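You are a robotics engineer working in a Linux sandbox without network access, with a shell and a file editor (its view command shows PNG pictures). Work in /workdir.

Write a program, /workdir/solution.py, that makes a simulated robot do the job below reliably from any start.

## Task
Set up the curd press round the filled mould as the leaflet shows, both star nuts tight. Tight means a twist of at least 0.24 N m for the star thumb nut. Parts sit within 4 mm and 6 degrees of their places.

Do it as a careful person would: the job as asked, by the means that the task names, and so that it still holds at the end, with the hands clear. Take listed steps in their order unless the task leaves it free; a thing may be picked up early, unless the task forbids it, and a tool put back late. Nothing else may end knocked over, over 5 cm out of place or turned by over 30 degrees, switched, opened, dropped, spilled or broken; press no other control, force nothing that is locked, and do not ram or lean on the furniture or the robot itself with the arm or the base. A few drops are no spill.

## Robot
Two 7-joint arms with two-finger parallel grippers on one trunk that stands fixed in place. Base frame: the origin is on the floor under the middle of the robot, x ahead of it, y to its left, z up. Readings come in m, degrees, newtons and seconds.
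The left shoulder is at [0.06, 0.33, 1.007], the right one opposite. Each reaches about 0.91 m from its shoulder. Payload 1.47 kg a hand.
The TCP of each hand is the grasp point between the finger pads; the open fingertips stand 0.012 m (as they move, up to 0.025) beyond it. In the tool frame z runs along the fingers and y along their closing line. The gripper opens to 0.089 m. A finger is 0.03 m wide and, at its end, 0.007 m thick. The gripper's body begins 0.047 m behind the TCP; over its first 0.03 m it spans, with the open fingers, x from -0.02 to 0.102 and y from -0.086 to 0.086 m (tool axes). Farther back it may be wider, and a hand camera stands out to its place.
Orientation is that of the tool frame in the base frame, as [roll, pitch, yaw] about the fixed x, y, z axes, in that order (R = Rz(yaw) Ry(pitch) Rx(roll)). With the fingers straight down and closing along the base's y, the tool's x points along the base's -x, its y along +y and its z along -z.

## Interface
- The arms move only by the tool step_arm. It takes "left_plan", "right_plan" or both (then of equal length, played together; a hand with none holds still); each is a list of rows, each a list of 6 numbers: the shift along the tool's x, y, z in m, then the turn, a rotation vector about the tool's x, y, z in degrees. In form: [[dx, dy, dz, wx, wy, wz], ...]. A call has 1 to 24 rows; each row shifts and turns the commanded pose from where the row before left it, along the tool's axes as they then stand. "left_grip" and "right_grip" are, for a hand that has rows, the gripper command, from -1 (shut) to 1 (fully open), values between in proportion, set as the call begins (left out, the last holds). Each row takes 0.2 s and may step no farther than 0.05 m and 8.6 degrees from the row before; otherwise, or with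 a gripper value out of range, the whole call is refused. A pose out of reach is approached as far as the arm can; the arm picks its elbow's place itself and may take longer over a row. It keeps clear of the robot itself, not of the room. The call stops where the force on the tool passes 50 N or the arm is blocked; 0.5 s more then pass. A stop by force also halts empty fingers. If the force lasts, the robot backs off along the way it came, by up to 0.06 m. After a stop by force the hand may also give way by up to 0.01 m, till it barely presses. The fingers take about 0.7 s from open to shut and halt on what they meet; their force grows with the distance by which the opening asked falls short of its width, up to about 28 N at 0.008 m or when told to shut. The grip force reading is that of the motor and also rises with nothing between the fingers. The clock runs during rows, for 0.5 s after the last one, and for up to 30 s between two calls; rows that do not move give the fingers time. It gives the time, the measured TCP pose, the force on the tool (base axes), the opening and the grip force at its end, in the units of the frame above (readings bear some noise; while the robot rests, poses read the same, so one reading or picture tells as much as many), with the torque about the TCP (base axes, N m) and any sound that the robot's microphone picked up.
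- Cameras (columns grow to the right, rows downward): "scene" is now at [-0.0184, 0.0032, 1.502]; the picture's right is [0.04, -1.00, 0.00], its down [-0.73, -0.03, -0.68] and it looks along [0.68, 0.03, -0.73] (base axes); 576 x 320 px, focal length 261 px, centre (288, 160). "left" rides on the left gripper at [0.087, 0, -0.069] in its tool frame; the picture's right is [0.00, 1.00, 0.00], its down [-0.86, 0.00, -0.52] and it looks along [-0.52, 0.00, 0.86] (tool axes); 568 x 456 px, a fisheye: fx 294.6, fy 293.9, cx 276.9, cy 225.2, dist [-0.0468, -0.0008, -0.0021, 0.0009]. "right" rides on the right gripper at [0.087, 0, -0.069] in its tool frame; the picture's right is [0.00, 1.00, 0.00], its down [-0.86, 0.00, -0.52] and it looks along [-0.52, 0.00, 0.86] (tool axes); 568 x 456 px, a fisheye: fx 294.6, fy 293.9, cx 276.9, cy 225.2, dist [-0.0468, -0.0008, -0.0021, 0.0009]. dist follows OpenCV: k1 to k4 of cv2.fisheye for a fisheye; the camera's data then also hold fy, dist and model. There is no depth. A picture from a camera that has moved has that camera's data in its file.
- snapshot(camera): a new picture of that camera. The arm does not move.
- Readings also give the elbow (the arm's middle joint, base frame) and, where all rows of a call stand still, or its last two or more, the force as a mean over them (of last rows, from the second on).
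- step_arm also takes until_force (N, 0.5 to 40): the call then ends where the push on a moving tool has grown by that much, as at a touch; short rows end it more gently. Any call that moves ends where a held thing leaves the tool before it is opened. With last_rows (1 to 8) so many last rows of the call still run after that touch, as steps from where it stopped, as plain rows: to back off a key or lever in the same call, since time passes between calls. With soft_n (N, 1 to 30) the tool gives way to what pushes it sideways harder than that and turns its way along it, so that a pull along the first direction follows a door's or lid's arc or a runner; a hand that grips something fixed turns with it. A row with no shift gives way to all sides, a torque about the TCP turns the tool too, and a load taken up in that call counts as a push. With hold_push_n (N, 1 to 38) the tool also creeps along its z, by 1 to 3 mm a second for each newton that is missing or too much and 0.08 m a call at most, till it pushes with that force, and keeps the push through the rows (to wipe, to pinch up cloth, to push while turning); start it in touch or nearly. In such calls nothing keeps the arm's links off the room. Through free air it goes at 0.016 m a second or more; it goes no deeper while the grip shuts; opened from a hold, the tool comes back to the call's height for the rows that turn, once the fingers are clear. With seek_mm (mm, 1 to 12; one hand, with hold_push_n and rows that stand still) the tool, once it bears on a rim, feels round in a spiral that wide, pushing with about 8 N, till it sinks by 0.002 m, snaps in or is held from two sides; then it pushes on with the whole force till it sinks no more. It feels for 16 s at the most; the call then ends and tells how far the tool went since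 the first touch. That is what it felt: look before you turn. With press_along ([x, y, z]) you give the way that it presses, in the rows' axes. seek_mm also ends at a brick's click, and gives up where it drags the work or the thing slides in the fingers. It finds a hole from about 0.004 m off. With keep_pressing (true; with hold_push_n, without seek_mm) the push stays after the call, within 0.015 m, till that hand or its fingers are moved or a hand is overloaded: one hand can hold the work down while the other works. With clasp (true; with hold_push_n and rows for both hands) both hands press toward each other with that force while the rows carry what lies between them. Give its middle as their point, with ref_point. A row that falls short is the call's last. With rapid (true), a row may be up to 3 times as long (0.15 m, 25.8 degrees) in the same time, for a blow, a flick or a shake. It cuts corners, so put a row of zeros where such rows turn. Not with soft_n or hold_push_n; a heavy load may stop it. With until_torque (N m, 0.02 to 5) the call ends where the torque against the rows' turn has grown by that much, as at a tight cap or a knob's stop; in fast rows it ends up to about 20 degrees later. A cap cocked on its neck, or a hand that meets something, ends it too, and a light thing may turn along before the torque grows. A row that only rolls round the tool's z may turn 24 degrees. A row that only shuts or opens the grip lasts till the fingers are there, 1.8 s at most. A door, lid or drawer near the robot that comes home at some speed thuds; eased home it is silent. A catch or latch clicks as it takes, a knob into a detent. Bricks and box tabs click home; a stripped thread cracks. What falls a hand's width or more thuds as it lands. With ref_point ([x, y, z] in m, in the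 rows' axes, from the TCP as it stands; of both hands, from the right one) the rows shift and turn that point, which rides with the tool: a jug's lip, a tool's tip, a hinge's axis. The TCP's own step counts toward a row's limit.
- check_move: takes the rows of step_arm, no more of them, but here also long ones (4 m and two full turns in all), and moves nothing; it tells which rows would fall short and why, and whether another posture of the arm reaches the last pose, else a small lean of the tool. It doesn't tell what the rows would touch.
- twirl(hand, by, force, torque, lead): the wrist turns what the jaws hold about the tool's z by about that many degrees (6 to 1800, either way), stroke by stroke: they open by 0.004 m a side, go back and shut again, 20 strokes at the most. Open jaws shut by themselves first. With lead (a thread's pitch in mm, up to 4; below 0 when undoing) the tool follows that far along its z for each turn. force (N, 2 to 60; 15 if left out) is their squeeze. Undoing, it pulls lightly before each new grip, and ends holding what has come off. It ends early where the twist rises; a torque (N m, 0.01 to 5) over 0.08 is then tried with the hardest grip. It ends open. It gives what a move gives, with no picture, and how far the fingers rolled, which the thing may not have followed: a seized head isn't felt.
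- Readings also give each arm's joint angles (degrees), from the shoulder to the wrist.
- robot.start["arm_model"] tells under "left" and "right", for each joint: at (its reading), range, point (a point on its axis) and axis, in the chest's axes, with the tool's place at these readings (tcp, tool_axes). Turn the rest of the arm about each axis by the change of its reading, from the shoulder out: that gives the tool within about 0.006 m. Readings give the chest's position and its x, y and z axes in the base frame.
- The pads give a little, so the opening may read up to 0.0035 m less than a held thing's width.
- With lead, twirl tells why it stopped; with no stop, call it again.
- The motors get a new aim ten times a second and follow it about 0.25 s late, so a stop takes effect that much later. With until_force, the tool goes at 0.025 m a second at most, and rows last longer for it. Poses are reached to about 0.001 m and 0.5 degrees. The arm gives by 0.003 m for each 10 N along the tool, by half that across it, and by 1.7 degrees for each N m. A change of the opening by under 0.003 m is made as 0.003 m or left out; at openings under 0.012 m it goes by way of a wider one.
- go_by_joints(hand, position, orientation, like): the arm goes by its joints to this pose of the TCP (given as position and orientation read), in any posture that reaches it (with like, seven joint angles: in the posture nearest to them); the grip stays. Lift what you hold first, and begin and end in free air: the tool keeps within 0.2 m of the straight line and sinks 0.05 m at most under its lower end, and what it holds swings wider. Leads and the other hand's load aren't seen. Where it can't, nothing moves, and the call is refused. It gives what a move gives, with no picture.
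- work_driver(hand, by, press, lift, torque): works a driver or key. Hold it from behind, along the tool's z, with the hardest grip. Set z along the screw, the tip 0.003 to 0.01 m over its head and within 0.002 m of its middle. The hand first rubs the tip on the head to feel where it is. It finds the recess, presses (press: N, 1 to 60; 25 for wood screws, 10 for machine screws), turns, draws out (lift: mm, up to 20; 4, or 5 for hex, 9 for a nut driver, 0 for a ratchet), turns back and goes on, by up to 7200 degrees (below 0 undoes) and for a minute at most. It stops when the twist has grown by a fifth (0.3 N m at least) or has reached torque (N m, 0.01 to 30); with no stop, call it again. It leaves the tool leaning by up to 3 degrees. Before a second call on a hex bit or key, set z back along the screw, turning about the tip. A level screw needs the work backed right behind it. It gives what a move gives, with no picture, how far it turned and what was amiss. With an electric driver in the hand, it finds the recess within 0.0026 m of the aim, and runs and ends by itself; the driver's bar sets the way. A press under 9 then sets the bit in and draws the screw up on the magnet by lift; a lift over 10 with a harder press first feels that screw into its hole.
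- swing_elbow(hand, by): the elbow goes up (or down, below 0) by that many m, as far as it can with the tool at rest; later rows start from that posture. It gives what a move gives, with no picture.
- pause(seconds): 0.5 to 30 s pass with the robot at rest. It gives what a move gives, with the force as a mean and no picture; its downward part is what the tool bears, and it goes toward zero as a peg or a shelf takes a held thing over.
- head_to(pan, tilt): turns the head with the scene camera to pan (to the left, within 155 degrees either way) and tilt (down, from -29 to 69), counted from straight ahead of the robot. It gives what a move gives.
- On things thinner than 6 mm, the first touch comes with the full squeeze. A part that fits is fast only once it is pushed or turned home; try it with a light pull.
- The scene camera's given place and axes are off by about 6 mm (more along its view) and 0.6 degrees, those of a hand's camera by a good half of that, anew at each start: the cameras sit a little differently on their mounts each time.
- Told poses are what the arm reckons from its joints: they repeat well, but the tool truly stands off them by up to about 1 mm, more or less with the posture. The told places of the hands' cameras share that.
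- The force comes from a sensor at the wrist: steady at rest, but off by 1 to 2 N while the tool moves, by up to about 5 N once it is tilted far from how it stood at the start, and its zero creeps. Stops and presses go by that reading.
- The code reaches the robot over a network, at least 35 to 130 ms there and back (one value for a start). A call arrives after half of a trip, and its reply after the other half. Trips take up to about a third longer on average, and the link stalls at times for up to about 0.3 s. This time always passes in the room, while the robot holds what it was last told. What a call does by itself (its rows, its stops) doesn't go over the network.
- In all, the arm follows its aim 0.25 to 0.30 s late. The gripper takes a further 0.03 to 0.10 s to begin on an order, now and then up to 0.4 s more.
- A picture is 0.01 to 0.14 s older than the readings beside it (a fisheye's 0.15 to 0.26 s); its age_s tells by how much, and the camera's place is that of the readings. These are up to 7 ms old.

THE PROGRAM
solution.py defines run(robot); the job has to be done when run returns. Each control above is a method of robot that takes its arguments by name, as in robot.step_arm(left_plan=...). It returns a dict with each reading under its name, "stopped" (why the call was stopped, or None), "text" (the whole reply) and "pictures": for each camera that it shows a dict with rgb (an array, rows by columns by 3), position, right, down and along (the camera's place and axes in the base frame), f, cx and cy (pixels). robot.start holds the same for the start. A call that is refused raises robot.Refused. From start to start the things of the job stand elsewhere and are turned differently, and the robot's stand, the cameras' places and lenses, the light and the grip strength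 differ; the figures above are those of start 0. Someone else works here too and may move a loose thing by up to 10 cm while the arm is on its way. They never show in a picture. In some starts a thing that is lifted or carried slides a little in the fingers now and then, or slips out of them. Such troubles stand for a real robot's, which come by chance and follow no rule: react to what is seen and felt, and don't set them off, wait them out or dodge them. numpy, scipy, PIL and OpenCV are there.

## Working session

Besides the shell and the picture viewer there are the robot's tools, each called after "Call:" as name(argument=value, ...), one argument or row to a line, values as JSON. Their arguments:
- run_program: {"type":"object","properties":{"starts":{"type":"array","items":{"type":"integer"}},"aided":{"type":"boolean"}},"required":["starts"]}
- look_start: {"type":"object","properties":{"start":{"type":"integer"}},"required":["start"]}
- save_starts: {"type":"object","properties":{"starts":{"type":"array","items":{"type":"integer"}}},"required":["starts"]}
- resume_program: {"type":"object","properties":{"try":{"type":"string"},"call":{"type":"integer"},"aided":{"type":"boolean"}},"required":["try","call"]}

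Start 0 reads:
time: 0.0
left_position: [0.3847, 0.0737, 1.1034]
left_orientation: [-179.9, 0.1, 180.0]
left_force: [0.0, 0.0, 0.0]
left_wrist_torque: [0.0, 0.0, 0.0]
left_opening: 0.089
left_grasp_force: 0.1
left_joint angles: [39.9, -12.3, -1.4, 107.6, -0.3, 84.6, -141.5]
left_elbow: [0.052, 0.3381, 1.3039]
right_position: [0.379, -0.2661, 1.1033]
right_orientation: [-179.9, -0.1, 179.9]
right_force: [0.0, 0.0, 0.0]
right_wrist_torque: [0.0, 0.0, 0.0]
right_opening: 0.089
right_grasp_force: 0.1
right_joint angles: [74.3, -43.7, -39.7, 119.9, -26.3, 95.8, -139.4]
right_elbow: [0.0448, -0.5062, 1.2469]
chest position: [-0.0002, -0.0001, 1.0072]
chest axes: [[1.0, -0.0004, 0.0], [0.0004, 1.0, 0.0], [0.0, 0.0, 1.0]]
head pan, tilt: [2.1, 47.0]
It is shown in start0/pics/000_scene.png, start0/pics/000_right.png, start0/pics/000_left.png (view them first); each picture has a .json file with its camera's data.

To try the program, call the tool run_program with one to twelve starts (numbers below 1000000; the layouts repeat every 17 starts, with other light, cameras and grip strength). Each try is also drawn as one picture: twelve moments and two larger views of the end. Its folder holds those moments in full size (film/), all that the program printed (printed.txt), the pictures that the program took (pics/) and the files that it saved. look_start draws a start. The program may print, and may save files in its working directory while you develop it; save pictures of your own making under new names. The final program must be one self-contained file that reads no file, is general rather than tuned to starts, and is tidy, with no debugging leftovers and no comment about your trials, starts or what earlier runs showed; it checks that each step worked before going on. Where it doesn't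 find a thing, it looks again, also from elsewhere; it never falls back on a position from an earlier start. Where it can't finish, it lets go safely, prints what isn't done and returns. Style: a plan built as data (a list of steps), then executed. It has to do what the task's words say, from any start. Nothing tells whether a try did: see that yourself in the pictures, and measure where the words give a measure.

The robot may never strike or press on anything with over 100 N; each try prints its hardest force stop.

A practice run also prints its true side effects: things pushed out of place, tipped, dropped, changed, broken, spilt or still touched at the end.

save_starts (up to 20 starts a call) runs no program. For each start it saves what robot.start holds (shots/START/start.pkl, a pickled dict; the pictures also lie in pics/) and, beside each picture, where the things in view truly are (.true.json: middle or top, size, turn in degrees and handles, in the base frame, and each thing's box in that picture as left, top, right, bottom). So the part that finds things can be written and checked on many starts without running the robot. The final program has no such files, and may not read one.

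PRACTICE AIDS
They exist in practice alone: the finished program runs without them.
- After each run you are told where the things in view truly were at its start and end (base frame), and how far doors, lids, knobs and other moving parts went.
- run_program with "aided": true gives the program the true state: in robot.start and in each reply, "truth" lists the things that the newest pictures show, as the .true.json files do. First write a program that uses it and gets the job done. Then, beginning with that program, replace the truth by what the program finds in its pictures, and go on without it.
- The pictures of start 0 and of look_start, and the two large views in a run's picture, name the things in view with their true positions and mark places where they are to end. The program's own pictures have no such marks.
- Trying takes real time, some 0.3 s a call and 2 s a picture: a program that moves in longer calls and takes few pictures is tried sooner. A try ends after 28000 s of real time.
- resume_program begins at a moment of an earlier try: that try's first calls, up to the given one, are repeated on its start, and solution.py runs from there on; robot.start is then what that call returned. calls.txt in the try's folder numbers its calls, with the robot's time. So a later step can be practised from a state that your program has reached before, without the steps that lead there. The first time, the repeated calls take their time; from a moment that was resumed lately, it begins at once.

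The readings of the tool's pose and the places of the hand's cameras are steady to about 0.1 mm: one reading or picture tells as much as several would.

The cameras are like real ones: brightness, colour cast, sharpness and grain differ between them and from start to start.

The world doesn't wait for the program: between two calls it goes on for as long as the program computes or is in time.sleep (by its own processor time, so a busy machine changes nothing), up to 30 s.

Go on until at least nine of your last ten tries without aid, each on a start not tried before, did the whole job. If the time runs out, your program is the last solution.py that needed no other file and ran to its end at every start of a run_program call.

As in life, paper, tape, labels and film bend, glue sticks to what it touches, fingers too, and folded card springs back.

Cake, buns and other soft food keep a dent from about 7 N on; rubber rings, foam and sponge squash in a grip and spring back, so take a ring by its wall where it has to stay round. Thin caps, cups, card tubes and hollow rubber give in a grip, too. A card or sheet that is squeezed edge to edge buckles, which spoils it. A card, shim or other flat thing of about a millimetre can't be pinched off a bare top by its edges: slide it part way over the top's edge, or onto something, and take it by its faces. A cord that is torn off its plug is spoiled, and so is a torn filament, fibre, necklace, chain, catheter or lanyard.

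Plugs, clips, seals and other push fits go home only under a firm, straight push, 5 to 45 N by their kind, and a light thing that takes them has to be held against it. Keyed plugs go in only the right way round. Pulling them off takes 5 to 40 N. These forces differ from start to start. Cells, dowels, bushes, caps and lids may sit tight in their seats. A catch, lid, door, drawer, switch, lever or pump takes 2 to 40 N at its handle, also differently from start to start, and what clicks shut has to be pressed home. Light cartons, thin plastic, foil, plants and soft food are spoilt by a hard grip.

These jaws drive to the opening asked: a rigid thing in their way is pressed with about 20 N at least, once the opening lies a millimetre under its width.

```bash
cd /workdir; ls -laR . | head -50; cat start0/pics/*.json; nproc; free -g; python3 -c "import cv2, scipy, numpy, sys; print(cv2.__version__, scipy.__version__, numpy.__version__, sys.version)"
```

```text
.:
total 16
drwxr-xr-x  4 agent agent 4096 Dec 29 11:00 .
drwxr-xr-x 22 root  root  4096 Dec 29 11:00 ..
drwxr-xr-x  2 agent agent 4096 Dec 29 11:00 pics
drwxr-xr-x  3 agent agent 4096 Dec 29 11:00 start0

./pics:
total 8
drwxr-xr-x 2 agent agent 4096 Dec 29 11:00 .
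drwxr-xr-x 4 agent agent 4096 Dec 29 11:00 ..

./start0:
total 12
drwxr-xr-x 3 agent agent 4096 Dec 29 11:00 .
drwxr-xr-x 4 agent agent 4096 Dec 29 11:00 ..
drwxr-xr-x 2 agent agent 4096 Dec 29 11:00 pics

./start0/pics:
total 1008
drwxr-xr-x 2 agent agent   4096 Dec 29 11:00 .
drwxr-xr-x 3 agent agent   4096 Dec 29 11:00 ..
-rw-r--r-- 1 agent agent    275 Jan  1  1970 000_left.json
-rw-r--r-- 1 agent agent 373780 Jan  1  1970 000_left.png
-rw-r--r-- 1 agent agent    272 Jan  1  1970 000_right.json
-rw-r--r-- 1 agent agent 339300 Jan  1  1970 000_right.png
-rw-r--r-- 1 agent agent    198 Jan  1  1970 000_scene.json
-rw-r--r-- 1 agent agent 292412 Jan  1  1970 000_scene.png
{"position": [0.2987, 0.0738, 1.1723], "right": [-0.0002, 1.0, -0.0024], "down": [0.8549, 0.0014, 0.5187], "along": [0.5187, -0.0019, -0.8549], "f": 294.6, "cx": 276.9, "cy": 225.2, "fy": 293.9, "dist": [-0.0468, -0.0008, -0.0021, 0.0009], "model": "fisheye", "age_s": 0.212}{"position": [0.2922, -0.2674, 1.1726], "right": [0.0, 1.0, -0.0016], "down": [0.8566, 0.0008, 0.5159], "along": [0.5159, -0.0014, -0.8566], "f": 294.6, "cx": 276.9, "cy": 225.2, "fy": 293.9, "dist": [-0.0468, -0.0008, -0.0021, 0.0009], "model": "fisheye", "age_s": 0.227}{"position": [-0.0184, 0.0032, 1.502], "right": [0.0368, -0.9993, 0.0], "down": [-0.7307, -0.0269, -0.6822], "along": [0.6817, 0.0251, -0.7312], "f": 260.8, "cx": 288.0, "cy": 160.0, "age_s": 0.031}2
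               total        used        free      shared  buff/cache   available
Mem:               3           0           3           0           0           3
Swap:              0           0           0
4.12.0 1.16.1 2.3.5 3.13.15 (main, Aug  5 2026, 12:25:43) [GCC 15.3.0]
```

View /workdir/start0/pics/000_scene.png

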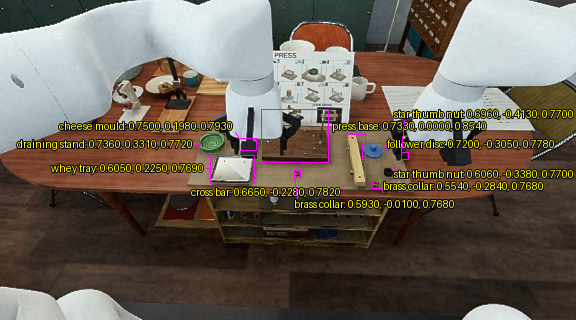

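View /workdir/start0/pics/000_right.png

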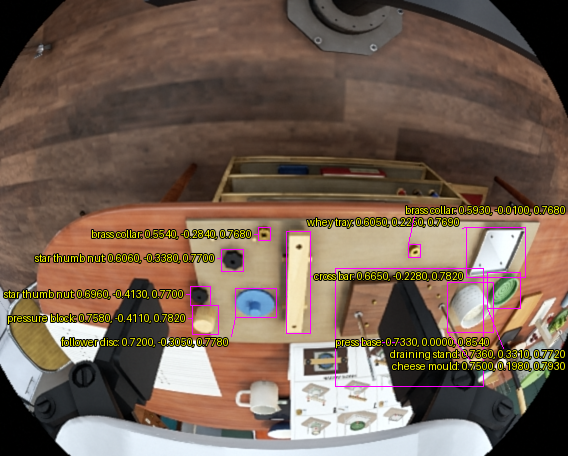

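View /workdir/start0/pics/000_left.png

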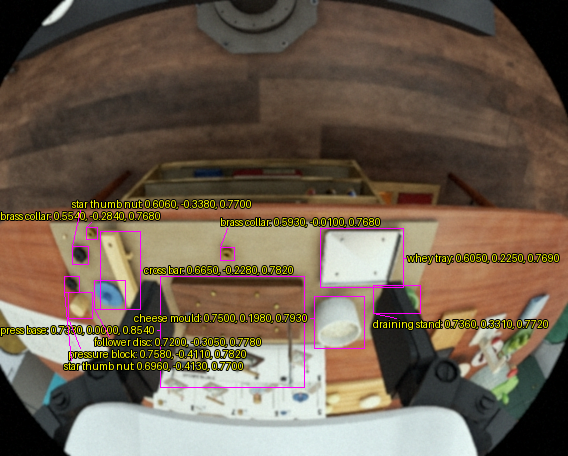

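Call:
save_starts(
  starts=[0,1,2,3,4,5,6,7,8,9,10,11,12,13,14,15,16],
)

```text
shots/0: start.pkl, pics/000_scene.true.json, pics/000_right.true.json, pics/000_left.true.json
shots/1: start.pkl, pics/000_scene.true.json, pics/000_right.true.json, pics/000_left.true.json
shots/2: start.pkl, pics/000_scene.true.json, pics/000_right.true.json, pics/000_left.true.json
shots/3: start.pkl, pics/000_scene.true.json, pics/000_right.true.json, pics/000_left.true.json
shots/4: start.pkl, pics/000_scene.true.json, pics/000_right.true.json, pics/000_left.true.json
shots/5: start.pkl, pics/000_scene.true.json, pics/000_right.true.json, pics/000_left.true.json
shots/6: start.pkl, pics/000_scene.true.json, pics/000_right.true.json, pics/000_left.true.json
shots/7: start.pkl, pics/000_scene.true.json, pics/000_right.true.json, pics/000_left.true.json
shots/8: start.pkl, pics/000_scene.true.json, pics/000_right.true.json, pics/000_left.true.json
shots/9: start.pkl, pics/000_scene.true.json, pics/000_right.true.json, pics/000_left.true.json
shots/10: start.pkl, pics/000_scene.true.json, pics/000_right.true.json, pics/000_left.true.json
shots/11: start.pkl, pics/000_scene.true.json, pics/000_right.true.json, pics/000_left.true.json
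shots/12: start.pkl, pics/000_scene.true.json, pics/000_right.true.json, pics/000_left.true.json
shots/13: start.pkl, pics/000_scene.true.json, pics/000_right.true.json, pics/000_left.true.json
shots/14: start.pkl, pics/000_scene.true.json, pics/000_right.true.json, pics/000_left.true.json
shots/15: start.pkl, pics/000_scene.true.json, pics/000_right.true.json, pics/000_left.true.json
shots/16: start.pkl, pics/000_scene.true.json, pics/000_right.true.json, pics/000_left.true.json
```

Call:
look_start(
  start=1,
)

```text
time: 0.0
left_position: [0.4611, 0.0409, 1.0309]
left_orientation: [180.0, 0.0, 180.0]
left_force: [0.0, 0.0, 0.0]
left_wrist_torque: [0.0, 0.0, 0.0]
left_opening: 0.0888
left_grasp_force: 0.0
left_joint angles: [29.1, 3.0, 6.8, 102.9, -0.4, 74.1, -144.0]
left_elbow: [0.1159, 0.2922, 1.297]
right_position: [0.4083, -0.4156, 1.0882]
right_orientation: [180.0, 0.0, -179.9]
right_force: [0.0, 0.0, 0.0]
right_wrist_torque: [0.0, 0.0, 0.0]
right_opening: 0.0888
right_grasp_force: 0.0
right_joint angles: [-71.1, -34.1, 41.3, 118.5, 21.7, 88.6, 144.3]
right_elbow: [0.05, -0.1939, 1.2721]
chest position: [0.0, 0.0001, 1.007]
chest axes: [[1.0, -0.0004, 0.0], [0.0004, 1.0, 0.0], [0.0, 0.0, 1.0]]
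head pan, tilt: [-4.4, 45.6]
pictures: runs/002_start1/pics/000_scene.png, runs/002_start1/pics/000_right.png, runs/002_start1/pics/000_left.png
```

```bash
cd /workdir; ls shots/0 shots/0/pics; cat shots/0/pics/000_right.true.json; echo; python3 -c "
import pickle
s=pickle.load(open('shots/0/start.pkl','rb'))
for k,v in s.items():
    if k!='pictures': print(k, repr(v)[:3000])
for k,v in s['pictures'].items():
    print(k,{a:(b if a!='rgb' else b.shape) for a,b in v.items()})
"
```

```text
shots/0:
pics
start.pkl

shots/0/pics:
000_left.json
000_left.png
000_left.true.json
000_right.json
000_right.png
000_right.true.json
000_scene.json
000_scene.png
000_scene.true.json
{"time_s": 0.0, "things": [{"name": "press base", "centre": [0.733, 0.0, 0.854], "size": [0.25, 0.16, 0.186], "yaw": -90.0, "tilt": 0, "foot_top_z": [0.761, 0.947], "box": [335, 268, 483, 386]}, {"name": "whey tray", "centre": [0.605, 0.225, 0.769], "size": [0.14, 0.12, 0.016], "yaw": -90.0, "tilt": 0, "foot_top_z": [0.761, 0.777], "box": [466, 227, 525, 277]}, {"name": "draining stand", "centre": [0.736, 0.331, 0.772], "size": [0.099, 0.099, 0.022], "yaw": 121.0, "tilt": 0, "foot_top_z": [0.761, 0.783], "box": [487, 272, 520, 308]}, {"name": "cheese mould", "centre": [0.75, 0.198, 0.793], "size": [0.085, 0.085, 0.065], "yaw": -90.0, "tilt": 0, "foot_top_z": [0.761, 0.826], "box": [447, 282, 493, 332]}, {"name": "follower disc", "centre": [0.72, -0.305, 0.778], "size": [0.076, 0.076, 0.034], "yaw": -90.0, "tilt": 0, "foot_top_z": [0.761, 0.795], "box": [235, 288, 276, 317]}, {"name": "pressure block", "centre": [0.758, -0.411, 0.782], "size": [0.042, 0.042, 0.042], "yaw": -167.0, "tilt": 0, "foot_top_z": [0.761, 0.803], "box": [192, 305, 218, 334]}, {"name": "cross bar", "centre": [0.665, -0.228, 0.782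], "size": [0.24, 0.032, 0.018], "yaw": 0.0, "tilt": 0, "foot_top_z": [0.773, 0.791], "box": [286, 231, 310, 333]}, {"name": "brass collar", "centre": [0.593, -0.01, 0.768], "size": [0.018, 0.018, 0.014], "yaw": 34.0, "tilt": 0, "foot_top_z": [0.761, 0.775], "box": [408, 244, 420, 257]}, {"name": "brass collar", "centre": [0.554, -0.284, 0.768], "size": [0.018, 0.018, 0.014], "yaw": -16.0, "tilt": 0, "foot_top_z": [0.761, 0.775], "box": [258, 227, 270, 240]}, {"name": "star thumb nut", "centre": [0.606, -0.338, 0.77], "size": [0.036, 0.036, 0.018], "yaw": 175.0, "tilt": 0, "foot_top_z": [0.761, 0.779], "box": [221, 249, 243, 271]}, {"name": "star thumb nut", "centre": [0.696, -0.413, 0.77], "size": [0.036, 0.036, 0.018], "yaw": -20.0, "tilt": 0, "foot_top_z": [0.761, 0.779], "box": [190, 286, 210, 305]}]}
stopped None
text 'time: 0.0\nleft_position: [0.3847, 0.0737, 1.1034]\nleft_orientation: [-179.9, 0.1, 180.0]\nleft_force: [0.0, 0.0, 0.0]\nleft_wrist_torque: [0.0, 0.0, 0.0]\nleft_opening: 0.089\nleft_grasp_force: 0.1\nleft_joint angles: [39.9, -12.3, -1.4, 107.6, -0.3, 84.6, -141.5]\nleft_elbow: [0.052, 0.3381, 1.3039]\nright_position: [0.379, -0.2661, 1.1033]\nright_orientation: [-179.9, -0.1, 179.9]\nright_force: [0.0, 0.0, 0.0]\nright_wrist_torque: [0.0, 0.0, 0.0]\nright_opening: 0.089\nright_grasp_force: 0.1\nright_joint angles: [74.3, -43.7, -39.7, 119.9, -26.3, 95.8, -139.4]\nright_elbow: [0.0448, -0.5062, 1.2469]\nchest position: [-0.0002, -0.0001, 1.0072]\nchest axes: [[1.0, -0.0004, 0.0], [0.0004, 1.0, 0.0], [0.0, 0.0, 1.0]]\nhead pan, tilt: [2.1, 47.0]'
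time 0.0
left_position [0.3847, 0.0737, 1.1034]
left_orientation [-179.9, 0.1, 180.0]
left_force [0.0, 0.0, 0.0]
left_wrist_torque [0.0, 0.0, 0.0]
left_opening 0.089
left_grasp_force 0.1
left_joint angles [39.9, -12.3, -1.4, 107.6, -0.3, 84.6, -141.5]
left_elbow [0.052, 0.3381, 1.3039]
right_position [0.379, -0.2661, 1.1033]
right_orientation [-179.9, -0.1, 179.9]
right_force [0.0, 0.0, 0.0]
right_wrist_torque [0.0, 0.0, 0.0]
right_opening 0.089
right_grasp_force 0.1
right_joint angles [74.3, -43.7, -39.7, 119.9, -26.3, 95.8, -139.4]
right_elbow [0.0448, -0.5062, 1.2469]
chest position [-0.0002, -0.0001, 1.0072]
chest axes [[1.0, -0.0004, 0.0], [0.0004, 1.0, 0.0], [0.0, 0.0, 1.0]]
head pan, tilt [2.1, 47.0]
arm_model {'left': {'at': [39.92, -12.31, -1.44, 107.6, -0.31, 84.56, -141.46], 'range': [[-175.0, 175.0], [-116.0, 118.0], [-175.0, 175.0], [-3.0, 181.0], [-175.0, 175.0], [-95.0, 178.0], [-175.0, 175.0]], 'point': [[0.06, 0.33, 0.0], [0.06, 0.33, 0.0], [0.0121, 0.3701, 0.2863], [0.0522, 0.3382, 0.2975], [0.3248, 0.1216, 0.3431], [0.3248, 0.1216, 0.3431], [0.3845, 0.0741, 0.2463]], 'axis': [[0.0, 0.0, -1.0], [0.6417, 0.767, 0.0], [0.1636, -0.1369, -0.977], [0.6227, 0.7825, -0.0054], [-0.7789, 0.6204, 0.0921], [0.6231, 0.7822, 0.0], [-0.002, 0.0017, 1.0]], 'slides': [False, False, False, False, False, False, False], 'tcp': [0.3848, 0.0738, 0.0965], 'tool_axes': [[-1.0, -0.0001, -0.002], [-0.0001, 1.0, -0.0017], [0.002, -0.0017, -1.0]]}, 'right': {'at': [74.33, -43.67, -39.7, 119.93, -26.33, 95.8, -139.45], 'range': [[-175.0, 175.0], [-116.0, 118.0], [-175.0, 175.0], [-3.0, 181.0], [-175.0, 175.0], [-95.0, 178.0], [-175.0, 175.0]], 'point': [[0.06, -0.33, 0.0], [0.06, -0.33, 0.0], [0.0053, -0.5248, 0.212], [0.0455, -0.5057, 0.2398], [0.3217, -0.3149, 0.343], [0.3217, -0.3149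, 0.343], [0.3793, -0.2656, 0.2459]], 'axis': [[0.0, 0.0, 1.0], [-0.9628, 0.2702, 0.0], [-0.1865, -0.6648, 0.7234], [-0.6159, 0.6528, 0.441], [0.7564, 0.6465, 0.0994], [-0.6497, 0.7602, -0.0003], [-0.0011, -0.0013, -1.0]], 'slides': [False, False, False, False, False, False, False], 'tcp': [0.3792, -0.2658, 0.0961], 'tool_axes': [[-1.0, 0.0005, 0.0011], [0.0005, 1.0, -0.0013], [-0.0011, -0.0013, -1.0]]}}
scene {'position': array([-0.0184,  0.0032,  1.502 ]), 'right': array([ 0.0368, -0.9993,  0.    ]), 'down': array([-0.7307, -0.0269, -0.6822]), 'along': array([ 0.6817,  0.0251, -0.7312]), 'f': 260.8, 'cx': 288.0, 'cy': 160.0, 'age_s': 0.031, 'rgb': (320, 576, 3)}
right {'position': array([ 0.2922, -0.2674,  1.1726]), 'right': array([ 0.    ,  1.    , -0.0016]), 'down': array([8.566e-01, 8.000e-04, 5.159e-01]), 'along': array([ 0.5159, -0.0014, -0.8566]), 'f': 294.6, 'cx': 276.9, 'cy': 225.2, 'fy': 293.9, 'dist': array([-0.0468, -0.0008, -0.0021,  0.0009]), 'model': 'fisheye', 'age_s': 0.227, 'rgb': (456, 568, 3)}
left {'position': array([0.2987, 0.0738, 1.1723]), 'right': array([-2.0e-04,  1.0e+00, -2.4e-03]), 'down': array([0.8549, 0.0014, 0.5187]), 'along': array([ 0.5187, -0.0019, -0.8549]), 'f': 294.6, 'cx': 276.9, 'cy': 225.2, 'fy': 293.9, 'dist': array([-0.0468, -0.0008, -0.0021,  0.0009]), 'model': 'fisheye', 'age_s': 0.212, 'rgb': (456, 568, 3)}
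```

View /workdir/runs/002_start1/pics/000_scene.png

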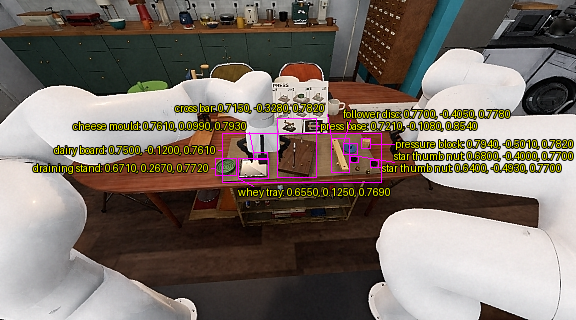

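```bash
cd /workdir; cat > truth.py <<'E'
import json,pickle,sys
def truth(s):
    seen={}
    for c in ('scene','right','left'):
        for t in json.load(open(f'shots/{s}/pics/000_{c}.true.json'))['things']:
            seen[(t['name'],tuple(t['centre']))]=t
    return sorted(seen.values(),key=lambda t:t['name'])
if __name__=='__main__':
  for s in range(17):
    st=pickle.load(open(f'shots/{s}/start.pkl','rb'))
    print('== start',s,st['left_position'],st['right_position'],st['head pan, tilt'],st['chest position'])
    for t in truth(s):
        print('  ',t['name'].ljust(16),t['centre'],t['size'],t['yaw'],t['tilt'],t['foot_top_z'],{k:v for k,v in t.items() if k not in('name','centre','size','yaw','tilt','foot_top_z','box')} or '')
E
python3 truth.py
```

```text
== start 0 [0.3847, 0.0737, 1.1034] [0.379, -0.2661, 1.1033] [2.1, 47.0] [-0.0002, -0.0001, 1.0072]
   brass collar     [0.593, -0.01, 0.768] [0.018, 0.018, 0.014] 34.0 0 [0.761, 0.775] 
   brass collar     [0.554, -0.284, 0.768] [0.018, 0.018, 0.014] -16.0 0 [0.761, 0.775] 
   cheese mould     [0.75, 0.198, 0.793] [0.085, 0.085, 0.065] -90.0 0 [0.761, 0.826] 
   cross bar        [0.665, -0.228, 0.782] [0.24, 0.032, 0.018] 0.0 0 [0.773, 0.791] 
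   draining stand   [0.736, 0.331, 0.772] [0.099, 0.099, 0.022] 121.0 0 [0.761, 0.783] 
   follower disc    [0.72, -0.305, 0.778] [0.076, 0.076, 0.034] -90.0 0 [0.761, 0.795] 
   press base       [0.733, 0.0, 0.854] [0.25, 0.16, 0.186] -90.0 0 [0.761, 0.947] 
   pressure block   [0.758, -0.411, 0.782] [0.042, 0.042, 0.042] -167.0 0 [0.761, 0.803] 
   star thumb nut   [0.606, -0.338, 0.77] [0.036, 0.036, 0.018] 175.0 0 [0.761, 0.779] 
   star thumb nut   [0.696, -0.413, 0.77] [0.036, 0.036, 0.018] -20.0 0 [0.761, 0.779] 
   whey tray        [0.605, 0.225, 0.769] [0.14, 0.12, 0.016] -90.0 0 [0.761, 0.777] 
== start 1 [0.4611, 0.0409, 1.0309] [0.4083, -0.4156, 1.0882] [-4.4, 45.6] [0.0, 0.0001, 1.007]
   brass collar     [0.615, -0.4, 0.768] [0.018, 0.018, 0.014] -90.0 0 [0.761, 0.775] 
   brass collar     [0.59, -0.445, 0.768] [0.018, 0.018, 0.014] 37.0 0 [0.761, 0.775] 
   cheese mould     [0.761, 0.099, 0.793] [0.085, 0.085, 0.065] -76.0 0 [0.761, 0.826] 
   cross bar        [0.715, -0.328, 0.782] [0.24, 0.032, 0.018] 0.0 0 [0.773, 0.791] 
   dairy board      [0.75, -0.12, 0.761] [0.79, 0.33, 0.023] -90.0 0 [0.75, 0.773] 
   draining stand   [0.671, 0.267, 0.772] [0.099, 0.099, 0.022] 170.0 0 [0.761, 0.783] 
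   follower disc    [0.77, -0.405, 0.778] [0.076, 0.076, 0.034] -90.0 0 [0.761, 0.795] 
   press base       [0.721, -0.108, 0.854] [0.25, 0.16, 0.186] 162.0 0 [0.761, 0.947] 
   pressure block   [0.794, -0.501, 0.782] [0.042, 0.042, 0.042] 26.0 0 [0.761, 0.803] 
   star thumb nut   [0.68, -0.4, 0.77] [0.036, 0.036, 0.018] -90.0 0 [0.761, 0.779] 
   star thumb nut   [0.64, -0.493, 0.77] [0.036, 0.036, 0.018] 167.0 0 [0.761, 0.779] 
   whey tray        [0.655, 0.125, 0.769] [0.14, 0.12, 0.016] -90.0 0 [0.761, 0.777] 
== start 2 [0.4584, 0.063, 0.9897] [0.3843, -0.2568, 1.1082] [0.1, 47.3] [-0.0, -0.0002, 1.007]
   brass collar     [0.549, -0.045, 0.768] [0.018, 0.018, 0.014] -102.0 0 [0.761, 0.775] 
   brass collar     [0.557, -0.15, 0.768] [0.018, 0.018, 0.014] 147.0 0 [0.761, 0.775] 
   cheese mould     [0.75, 0.198, 0.793] [0.085, 0.085, 0.065] -90.0 0 [0.761, 0.826] 
   cross bar        [0.665, -0.228, 0.782] [0.24, 0.032, 0.018] 0.0 0 [0.773, 0.791] 
   dairy board      [0.7, -0.02, 0.761] [0.79, 0.33, 0.023] -90.0 0 [0.75, 0.773] 
   draining stand   [0.711, 0.379, 0.771] [0.099, 0.099, 0.022] 48.0 13 [0.745, 0.797] 
   follower disc    [0.72, -0.305, 0.778] [0.076, 0.076, 0.034] -90.0 0 [0.761, 0.795] 
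   press base       [0.685, -0.022, 0.854] [0.25, 0.16, 0.186] -179.0 0 [0.761, 0.947] 
   pressure block   [0.734, -0.388, 0.782] [0.042, 0.042, 0.042] -24.0 0 [0.761, 0.803] 
   star thumb nut   [0.595, -0.355, 0.77] [0.036, 0.036, 0.018] 169.0 0 [0.761, 0.779] 
   star thumb nut   [0.607, -0.426, 0.761] [0.036, 0.036, 0.018] 32.0 16 [0.746, 0.776] 
   whey tray        [0.605, 0.225, 0.769] [0.14, 0.12, 0.016] -90.0 0 [0.761, 0.777] 
== start 3 [0.4545, 0.0872, 1.0282] [0.37, -0.2777, 1.1107] [1.6, 48.1] [0.0001, 0.0001, 1.007]
   brass collar     [0.545, -0.164, 0.768] [0.018, 0.018, 0.014] -98.0 0 [0.761, 0.775] 
   brass collar     [0.545, -0.311, 0.768] [0.018, 0.018, 0.014] -134.0 0 [0.761, 0.775] 
   cheese mould     [0.678, 0.169, 0.793] [0.085, 0.085, 0.065] -1.0 0 [0.761, 0.826] 
   cross bar        [0.665, -0.228, 0.782] [0.24, 0.032, 0.018] 0.0 0 [0.773, 0.791] 
   dairy board      [0.7, -0.02, 0.761] [0.79, 0.33, 0.023] -90.0 0 [0.75, 0.773] 
   draining stand   [0.774, 0.381, 0.771] [0.099, 0.099, 0.022] -12.0 12 [0.748, 0.794] 
   follower disc    [0.72, -0.305, 0.778] [0.076, 0.076, 0.034] -90.0 0 [0.761, 0.795] 
   press base       [0.719, -0.045, 0.854] [0.25, 0.16, 0.186] -114.0 0 [0.761, 0.947] 
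   pressure block   [0.606, -0.431, 0.777] [0.042, 0.042, 0.042] 144.0 22 [0.747, 0.808] 
   star thumb nut   [0.63, -0.3, 0.77] [0.036, 0.036, 0.018] -90.0 0 [0.761, 0.779] 
   star thumb nut   [0.741, -0.395, 0.77] [0.036, 0.036, 0.018] 28.0 0 [0.761, 0.779] 
   whey tray        [0.597, 0.343, 0.769] [0.14, 0.12, 0.016] 2.0 0 [0.761, 0.777] 
== start 4 [0.3727, 0.1208, 1.1147] [0.311, -0.642, 1.072] [3.0, 38.6] [0.0, -0.0001, 1.007]
   brass collar     [0.543, -0.172, 0.768] [0.018, 0.018, 0.014] 38.0 0 [0.761, 0.775] 
   brass collar     [0.588, -0.167, 0.768] [0.018, 0.018, 0.014] -124.0 0 [0.761, 0.775] 
   cheese mould     [0.75, 0.198, 0.793] [0.085, 0.085, 0.065] -90.0 0 [0.761, 0.826] 
   cross bar        [0.665, -0.228, 0.782] [0.24, 0.032, 0.018] 0.0 0 [0.773, 0.791] 
   draining stand   [0.735, 0.32, 0.772] [0.099, 0.099, 0.022] -90.0 0 [0.761, 0.783] 
   follower disc    [0.72, -0.305, 0.778] [0.076, 0.076, 0.034] -90.0 0 [0.761, 0.795] 
   press base       [0.688, 0.053, 0.854] [0.25, 0.16, 0.186] -1.0 0 [0.761, 0.947] 
   pressure block   [0.736, -0.383, 0.782] [0.042, 0.042, 0.042] -69.0 0 [0.761, 0.803] 
   star thumb nut   [0.654, -0.406, 0.77] [0.036, 0.036, 0.018] 64.0 0 [0.761, 0.779] 
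   star thumb nut   [0.593, -0.402, 0.77] [0.036, 0.036, 0.018] 100.0 0 [0.761, 0.779] 
   whey tray        [0.583, 0.238, 0.769] [0.14, 0.12, 0.016] 83.0 0 [0.761, 0.777] 
== start 5 [0.4473, 0.1191, 1.0251] [0.4332, -0.2488, 1.0639] [-4.4, 47.1] [-0.0001, 0.0001, 1.0072]
   brass collar     [0.579, -0.177, 0.768] [0.018, 0.018, 0.014] 154.0 0 [0.761, 0.775] 
   brass collar     [0.662, -0.234, 0.768] [0.018, 0.018, 0.014] 174.0 0 [0.761, 0.775] 
   cheese mould     [0.716, 0.174, 0.793] [0.085, 0.085, 0.065] -170.0 0 [0.761, 0.826] 
   cross bar        [0.665, -0.278, 0.782] [0.24, 0.032, 0.018] 0.0 0 [0.773, 0.791] 
   dairy board      [0.7, -0.07, 0.761] [0.79, 0.33, 0.023] -90.0 0 [0.75, 0.773] 
   draining stand   [0.687, 0.332, 0.771] [0.099, 0.099, 0.022] 56.0 12 [0.746, 0.796] 
   follower disc    [0.72, -0.355, 0.778] [0.076, 0.076, 0.034] -90.0 0 [0.761, 0.795] 
   press base       [0.713, -0.019, 0.854] [0.25, 0.16, 0.186] -179.0 0 [0.761, 0.947] 
   pressure block   [0.692, -0.46, 0.782] [0.042, 0.042, 0.042] 158.0 0 [0.761, 0.803] 
   star thumb nut   [0.63, -0.35, 0.77] [0.036, 0.036, 0.018] -90.0 0 [0.761, 0.779] 
   star thumb nut   [0.759, -0.452, 0.77] [0.036, 0.036, 0.018] -136.0 0 [0.761, 0.779] 
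   whey tray        [0.605, 0.175, 0.769] [0.14, 0.12, 0.016] -90.0 0 [0.761, 0.777] 
== start 6 [0.4385, 0.1485, 1.0657] [0.4056, -0.2231, 1.0706] [3.2, 48.1] [0.0, 0.0, 1.0071]
   brass collar     [0.541, -0.364, 0.768] [0.018, 0.018, 0.014] 85.0 0 [0.761, 0.775] 
   brass collar     [0.565, -0.32, 0.768] [0.018, 0.018, 0.014] -90.0 0 [0.761, 0.775] 
   cheese mould     [0.729, 0.222, 0.793] [0.085, 0.085, 0.065] 45.0 0 [0.761, 0.826] 
   cross bar        [0.665, -0.178, 0.782] [0.24, 0.032, 0.018] 0.0 0 [0.773, 0.791] 
   dairy board      [0.7, 0.03, 0.761] [0.79, 0.33, 0.023] -90.0 0 [0.75, 0.773] 
   draining stand   [0.735, 0.37, 0.772] [0.099, 0.099, 0.022] -90.0 0 [0.761, 0.783] 
   follower disc    [0.72, -0.255, 0.778] [0.076, 0.076, 0.034] -90.0 0 [0.761, 0.795] 
   press base       [0.672, 0.036, 0.854] [0.25, 0.16, 0.186] 17.0 0 [0.761, 0.947] 
   pressure block   [0.781, -0.345, 0.782] [0.042, 0.042, 0.042] -158.0 0 [0.761, 0.803] 
   star thumb nut   [0.679, -0.342, 0.77] [0.036, 0.036, 0.018] -51.0 0 [0.761, 0.779] 
   star thumb nut   [0.62, -0.377, 0.761] [0.036, 0.036, 0.018] -22.0 15 [0.746, 0.776] 
   whey tray        [0.605, 0.275, 0.769] [0.14, 0.12, 0.016] -90.0 0 [0.761, 0.777] 
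== start 7 [0.3854, 0.0737, 1.1069] [0.4304, -0.3641, 1.0417] [-2.9, 47.3] [0.0, 0.0001, 1.007]
   brass collar     [0.553, -0.318, 0.768] [0.018, 0.018, 0.014] 17.0 0 [0.761, 0.775] 
   brass collar     [0.576, -0.426, 0.761] [0.018, 0.018, 0.014] -6.0 39 [0.75, 0.772] 
   cheese mould     [0.75, 0.198, 0.793] [0.085, 0.085, 0.065] -90.0 0 [0.761, 0.826] 
   cross bar        [0.665, -0.228, 0.782] [0.24, 0.032, 0.018] 0.0 0 [0.773, 0.791] 
   draining stand   [0.803, 0.381, 0.771] [0.099, 0.099, 0.022] 128.0 12 [0.746, 0.796] 
   follower disc    [0.751, -0.312, 0.778] [0.076, 0.076, 0.034] -16.0 0 [0.761, 0.795] 
   press base       [0.693, -0.037, 0.854] [0.25, 0.16, 0.186] -122.0 0 [0.761, 0.947] 
   pressure block   [0.741, -0.407, 0.782] [0.042, 0.042, 0.042] -170.0 0 [0.761, 0.803] 
   star thumb nut   [0.693, -0.424, 0.765] [0.036, 0.036, 0.018] -20.0 44 [0.742, 0.788] 
   star thumb nut   [0.632, -0.34, 0.77] [0.036, 0.036, 0.018] 28.0 0 [0.761, 0.779] 
   whey tray        [0.605, 0.225, 0.769] [0.14, 0.12, 0.016] -90.0 0 [0.761, 0.777] 
== start 8 [0.383, 0.081, 1.1171] [0.3705, -0.2768, 1.1069] [3.8, 49.3] [0.0001, 0.0, 1.007]
   brass collar     [0.548, -0.187, 0.768] [0.018, 0.018, 0.014] -15.0 0 [0.761, 0.775] 
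   brass collar     [0.546, -0.368, 0.768] [0.018, 0.018, 0.014] -11.0 0 [0.761, 0.775] 
   cheese mould     [0.75, 0.198, 0.793] [0.085, 0.085, 0.065] -90.0 0 [0.761, 0.826] 
   cross bar        [0.665, -0.228, 0.782] [0.24, 0.032, 0.018] 0.0 0 [0.773, 0.791] 
   draining stand   [0.577, 0.101, 0.772] [0.099, 0.099, 0.022] -159.0 0 [0.761, 0.783] 
   follower disc    [0.72, -0.305, 0.778] [0.076, 0.076, 0.034] -90.0 0 [0.761, 0.795] 
   press base       [0.7, -0.071, 0.854] [0.25, 0.16, 0.186] -2.0 0 [0.761, 0.947] 
   pressure block   [0.78, -0.386, 0.782] [0.042, 0.042, 0.042] 3.0 0 [0.761, 0.803] 
   star thumb nut   [0.605, -0.316, 0.77] [0.036, 0.036, 0.018] 114.0 0 [0.761, 0.779] 
   star thumb nut   [0.587, -0.381, 0.77] [0.036, 0.036, 0.018] 39.0 0 [0.761, 0.779] 
   whey tray        [0.59, 0.249, 0.769] [0.14, 0.12, 0.016] -88.0 0 [0.761, 0.777] 
== start 9 [0.3909, 0.0296, 1.0942] [0.2535, -0.6813, 1.0375] [-6.4, 47.9] [0.0001, 0.0, 1.0072]
   brass collar     [0.61, -0.247, 0.768] [0.018, 0.018, 0.014] -105.0 0 [0.761, 0.775] 
   brass collar     [0.55, -0.392, 0.768] [0.018, 0.018, 0.014] 2.0 0 [0.761, 0.775] 
   cheese mould     [0.75, 0.098, 0.793] [0.085, 0.085, 0.065] -90.0 0 [0.761, 0.826] 
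   cross bar        [0.665, -0.328, 0.782] [0.24, 0.032, 0.018] 0.0 0 [0.773, 0.791] 
   draining stand   [0.728, 0.21, 0.772] [0.099, 0.099, 0.022] 5.0 0 [0.761, 0.783] 
   follower disc    [0.72, -0.405, 0.778] [0.076, 0.076, 0.034] -90.0 0 [0.761, 0.795] 
   press base       [0.67, -0.081, 0.854] [0.25, 0.16, 0.186] -14.0 0 [0.761, 0.947] 
   pressure block   [0.67, -0.554, 0.771] [0.042, 0.042, 0.042] 172.0 90 [0.749, 0.793] 
   star thumb nut   [0.597, -0.456, 0.77] [0.036, 0.036, 0.018] 117.0 0 [0.761, 0.779] 
   star thumb nut   [0.744, -0.481, 0.77] [0.036, 0.036, 0.018] -152.0 0 [0.761, 0.779] 
   whey tray        [0.575, 0.183, 0.769] [0.14, 0.12, 0.016] -1.0 0 [0.761, 0.777] 
== start 10 [0.4501, 0.1093, 1.0241] [0.3938, -0.2424, 1.0416] [-4.9, 47.6] [0.0, 0.0, 1.0069]
   brass collar     [0.551, -0.106, 0.768] [0.018, 0.018, 0.014] -80.0 0 [0.761, 0.775] 
   brass collar     [0.582, -0.171, 0.768] [0.018, 0.018, 0.014] 163.0 0 [0.761, 0.775] 
   cheese mould     [0.723, 0.304, 0.793] [0.085, 0.085, 0.065] -29.0 0 [0.761, 0.826] 
   cross bar        [0.665, -0.228, 0.782] [0.24, 0.032, 0.018] 0.0 0 [0.773, 0.791] 
   dairy board      [0.7, -0.02, 0.761] [0.79, 0.33, 0.023] -90.0 0 [0.75, 0.773] 
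   draining stand   [0.563, 0.103, 0.772] [0.099, 0.099, 0.022] 7.0 0 [0.761, 0.783] 
   follower disc    [0.72, -0.305, 0.778] [0.076, 0.076, 0.034] -90.0 0 [0.761, 0.795] 
   press base       [0.733, 0.0, 0.854] [0.25, 0.16, 0.186] -90.0 0 [0.761, 0.947] 
   pressure block   [0.602, -0.39, 0.782] [0.042, 0.042, 0.042] -1.0 0 [0.761, 0.803] 
   star thumb nut   [0.769, -0.381, 0.77] [0.036, 0.036, 0.018] 60.0 0 [0.761, 0.779] 
   star thumb nut   [0.594, -0.311, 0.77] [0.036, 0.036, 0.018] 172.0 0 [0.761, 0.779] 
   whey tray        [0.591, 0.252, 0.769] [0.14, 0.12, 0.016] 91.0 0 [0.761, 0.777] 
== start 11 [0.3795, 0.0958, 1.1179] [0.4177, -0.3706, 1.0848] [-1.9, 45.8] [0.0, 0.0, 1.0071]
   brass collar     [0.572, -0.228, 0.768] [0.018, 0.018, 0.014] -29.0 0 [0.761, 0.775] 
   brass collar     [0.667, -0.22, 0.768] [0.018, 0.018, 0.014] -120.0 0 [0.761, 0.775] 
   cheese mould     [0.75, 0.148, 0.793] [0.085, 0.085, 0.065] -90.0 0 [0.761, 0.826] 
   cross bar        [0.665, -0.278, 0.782] [0.24, 0.032, 0.018] 0.0 0 [0.773, 0.791] 
   draining stand   [0.718, 0.289, 0.772] [0.099, 0.099, 0.022] -179.0 0 [0.761, 0.783] 
   follower disc    [0.72, -0.355, 0.778] [0.076, 0.076, 0.034] -90.0 0 [0.761, 0.795] 
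   press base       [0.64, -0.053, 0.854] [0.25, 0.16, 0.186] -95.0 0 [0.761, 0.947] 
   pressure block   [0.761, -0.508, 0.771] [0.042, 0.042, 0.042] -178.0 90 [0.749, 0.793] 
   star thumb nut   [0.625, -0.416, 0.77] [0.036, 0.036, 0.018] -1.0 0 [0.761, 0.779] 
   star thumb nut   [0.629, -0.476, 0.761] [0.036, 0.036, 0.018] -60.0 16 [0.746, 0.776] 
   whey tray        [0.605, 0.175, 0.769] [0.14, 0.12, 0.016] -90.0 0 [0.761, 0.777] 
== start 12 [0.3834, 0.0821, 1.0769] [0.4076, -0.345, 1.0347] [-2.4, 46.0] [-0.0001, 0.0, 1.007]
   brass collar     [0.563, -0.428, 0.759] [0.018, 0.018, 0.014] 179.0 90 [0.746, 0.772] 
   brass collar     [0.564, -0.371, 0.768] [0.018, 0.018, 0.014] -91.0 0 [0.761, 0.775] 
   cheese mould     [0.717, 0.144, 0.793] [0.085, 0.085, 0.065] 27.0 0 [0.761, 0.826] 
   cross bar        [0.665, -0.228, 0.782] [0.24, 0.032, 0.018] 0.0 0 [0.773, 0.791] 
   draining stand   [0.73, 0.384, 0.77] [0.099, 0.099, 0.022] 176.0 11 [0.749, 0.791] 
   follower disc    [0.72, -0.305, 0.778] [0.076, 0.076, 0.034] -90.0 0 [0.761, 0.795] 
   press base       [0.617, -0.061, 0.854] [0.25, 0.16, 0.186] -97.0 0 [0.761, 0.947] 
   pressure block   [0.734, -0.395, 0.782] [0.042, 0.042, 0.042] 118.0 0 [0.761, 0.803] 
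   star thumb nut   [0.63, -0.3, 0.77] [0.036, 0.036, 0.018] -90.0 0 [0.761, 0.779] 
   star thumb nut   [0.591, -0.358, 0.77] [0.036, 0.036, 0.018] -177.0 0 [0.761, 0.779] 
   whey tray        [0.605, 0.225, 0.769] [0.14, 0.12, 0.016] -90.0 0 [0.761, 0.777] 
== start 13 [0.3889, 0.045, 1.0532] [0.4599, -0.3012, 1.0404] [1.0, 38.0] [0.0, -0.0001, 1.007]
   brass collar     [0.553, -0.276, 0.768] [0.018, 0.018, 0.014] 177.0 0 [0.761, 0.775] 
   brass collar     [0.556, -0.341, 0.768] [0.018, 0.018, 0.014] -123.0 0 [0.761, 0.775] 
   cheese mould     [0.75, 0.198, 0.793] [0.085, 0.085, 0.065] -90.0 0 [0.761, 0.826] 
   cross bar        [0.665, -0.228, 0.782] [0.24, 0.032, 0.018] 0.0 0 [0.773, 0.791] 
   dairy board      [0.7, -0.02, 0.761] [0.79, 0.33, 0.023] -90.0 0 [0.75, 0.773] 
   draining stand   [0.724, 0.351, 0.772] [0.099, 0.099, 0.022] 67.0 0 [0.761, 0.783] 
   follower disc    [0.72, -0.305, 0.778] [0.076, 0.076, 0.034] -90.0 0 [0.761, 0.795] 
   press base       [0.666, -0.015, 0.854] [0.25, 0.16, 0.186] 141.0 0 [0.761, 0.947] 
   pressure block   [0.772, -0.385, 0.782] [0.042, 0.042, 0.042] -80.0 0 [0.761, 0.803] 
   star thumb nut   [0.783, -0.315, 0.77] [0.036, 0.036, 0.018] -72.0 0 [0.761, 0.779] 
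   star thumb nut   [0.654, -0.395, 0.77] [0.036, 0.036, 0.018] -74.0 0 [0.761, 0.779] 
   whey tray        [0.581, 0.322, 0.769] [0.14, 0.12, 0.016] 85.0 0 [0.761, 0.777] 
== start 14 [0.3798, 0.0963, 1.1162] [0.3268, -0.629, 1.1143] [4.8, 45.9] [0.0001, -0.0, 1.0071]
   brass collar     [0.587, -0.116, 0.768] [0.018, 0.018, 0.014] -82.0 0 [0.761, 0.775] 
   brass collar     [0.722, -0.13, 0.768] [0.018, 0.018, 0.014] -104.0 0 [0.761, 0.775] 
   cheese mould     [0.718, 0.239, 0.793] [0.085, 0.085, 0.065] 165.0 0 [0.761, 0.826] 
   cross bar        [0.665, -0.178, 0.782] [0.24, 0.032, 0.018] 0.0 0 [0.773, 0.791] 
   draining stand   [0.728, 0.42, 0.772] [0.099, 0.099, 0.022] 141.0 0 [0.761, 0.783] 
   follower disc    [0.72, -0.255, 0.778] [0.076, 0.076, 0.034] -90.0 0 [0.761, 0.795] 
   press base       [0.637, 0.033, 0.854] [0.25, 0.16, 0.186] -175.0 0 [0.761, 0.947] 
   pressure block   [0.72, -0.363, 0.782] [0.042, 0.042, 0.042] 16.0 0 [0.761, 0.803] 
   star thumb nut   [0.63, -0.25, 0.77] [0.036, 0.036, 0.018] -90.0 0 [0.761, 0.779] 
   star thumb nut   [0.648, -0.364, 0.77] [0.036, 0.036, 0.018] 145.0 0 [0.761, 0.779] 
   whey tray        [0.605, 0.275, 0.769] [0.14, 0.12, 0.016] -90.0 0 [0.761, 0.777] 
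== start 15 [0.4404, 0.1404, 1.0241] [0.3063, -0.6462, 1.0636] [4.3, 46.5] [-0.0001, 0.0002, 1.007]
   brass collar     [0.544, -0.409, 0.768] [0.018, 0.018, 0.014] 59.0 0 [0.761, 0.775] 
   brass collar     [0.615, -0.186, 0.768] [0.018, 0.018, 0.014] 150.0 0 [0.761, 0.775] 
   cheese mould     [0.716, 0.212, 0.793] [0.085, 0.085, 0.065] -68.0 0 [0.761, 0.826] 
   cross bar        [0.665, -0.228, 0.782] [0.24, 0.032, 0.018] 0.0 0 [0.773, 0.791] 
   dairy board      [0.7, -0.02, 0.761] [0.79, 0.33, 0.023] -90.0 0 [0.75, 0.773] 
   draining stand   [0.668, 0.382, 0.771] [0.099, 0.099, 0.022] 97.0 12 [0.749, 0.793] 
   follower disc    [0.72, -0.305, 0.778] [0.076, 0.076, 0.034] -90.0 0 [0.761, 0.795] 
   press base       [0.685, -0.006, 0.854] [0.25, 0.16, 0.186] 94.0 0 [0.761, 0.947] 
   pressure block   [0.753, -0.394, 0.782] [0.042, 0.042, 0.042] 23.0 0 [0.761, 0.803] 
   star thumb nut   [0.625, -0.335, 0.77] [0.036, 0.036, 0.018] -180.0 0 [0.761, 0.779] 
   star thumb nut   [0.642, -0.4, 0.77] [0.036, 0.036, 0.018] -13.0 0 [0.761, 0.779] 
   whey tray        [0.605, 0.225, 0.769] [0.14, 0.12, 0.016] -90.0 0 [0.761, 0.777] 
== start 16 [0.4593, 0.057, 0.9885] [0.3359, -0.3181, 1.115] [-10.1, 47.0] [-0.0001, -0.0001, 1.0071]
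   brass collar     [0.551, -0.497, 0.768] [0.018, 0.018, 0.014] -130.0 0 [0.761, 0.775] 
   brass collar     [0.612, -0.259, 0.768] [0.018, 0.018, 0.014] -125.0 0 [0.761, 0.775] 
   cheese mould     [0.709, 0.082, 0.793] [0.085, 0.085, 0.065] 93.0 0 [0.761, 0.826] 
   cross bar        [0.665, -0.328, 0.782] [0.24, 0.032, 0.018] 0.0 0 [0.773, 0.791] 
   dairy board      [0.7, -0.12, 0.761] [0.79, 0.33, 0.023] -90.0 0 [0.75, 0.773] 
   draining stand   [0.717, 0.231, 0.772] [0.099, 0.099, 0.022] -1.0 0 [0.761, 0.783] 
   follower disc    [0.72, -0.405, 0.778] [0.076, 0.076, 0.034] -90.0 0 [0.761, 0.795] 
   press base       [0.733, -0.1, 0.854] [0.25, 0.16, 0.186] -90.0 0 [0.761, 0.947] 
   pressure block   [0.714, -0.492, 0.782] [0.042, 0.042, 0.042] -40.0 0 [0.761, 0.803] 
   star thumb nut   [0.778, -0.462, 0.77] [0.036, 0.036, 0.018] 173.0 0 [0.761, 0.779] 
   star thumb nut   [0.568, -0.434, 0.77] [0.036, 0.036, 0.018] 73.0 0 [0.761, 0.779] 
   whey tray        [0.605, 0.125, 0.769] [0.14, 0.12, 0.016] -90.0 0 [0.761, 0.777] 
```

```bash
cd /workdir; mkdir -p v; python3 -c "
import pickle,cv2,numpy as np
ims=[]
for s in range(17):
    st=pickle.load(open(f'shots/{s}/start.pkl','rb'))
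    im=st['pictures']['scene']['rgb'][20:220,150:450]
    ims.append(cv2.resize(im,None,fx=2,fy=2,interpolation=cv2.INTER_CUBIC))
ims.append(ims[0]*0)
cv2.imwrite('v/a.png',np.vstack([np.hstack(ims[i*3:i*3+3]) for i in range(3)])[...,::-1])
cv2.imwrite('v/b.png',np.vstack([np.hstack(ims[i*3:i*3+3]) for i in range(3,6)])[...,::-1])
"
```

```text
(no output)
```

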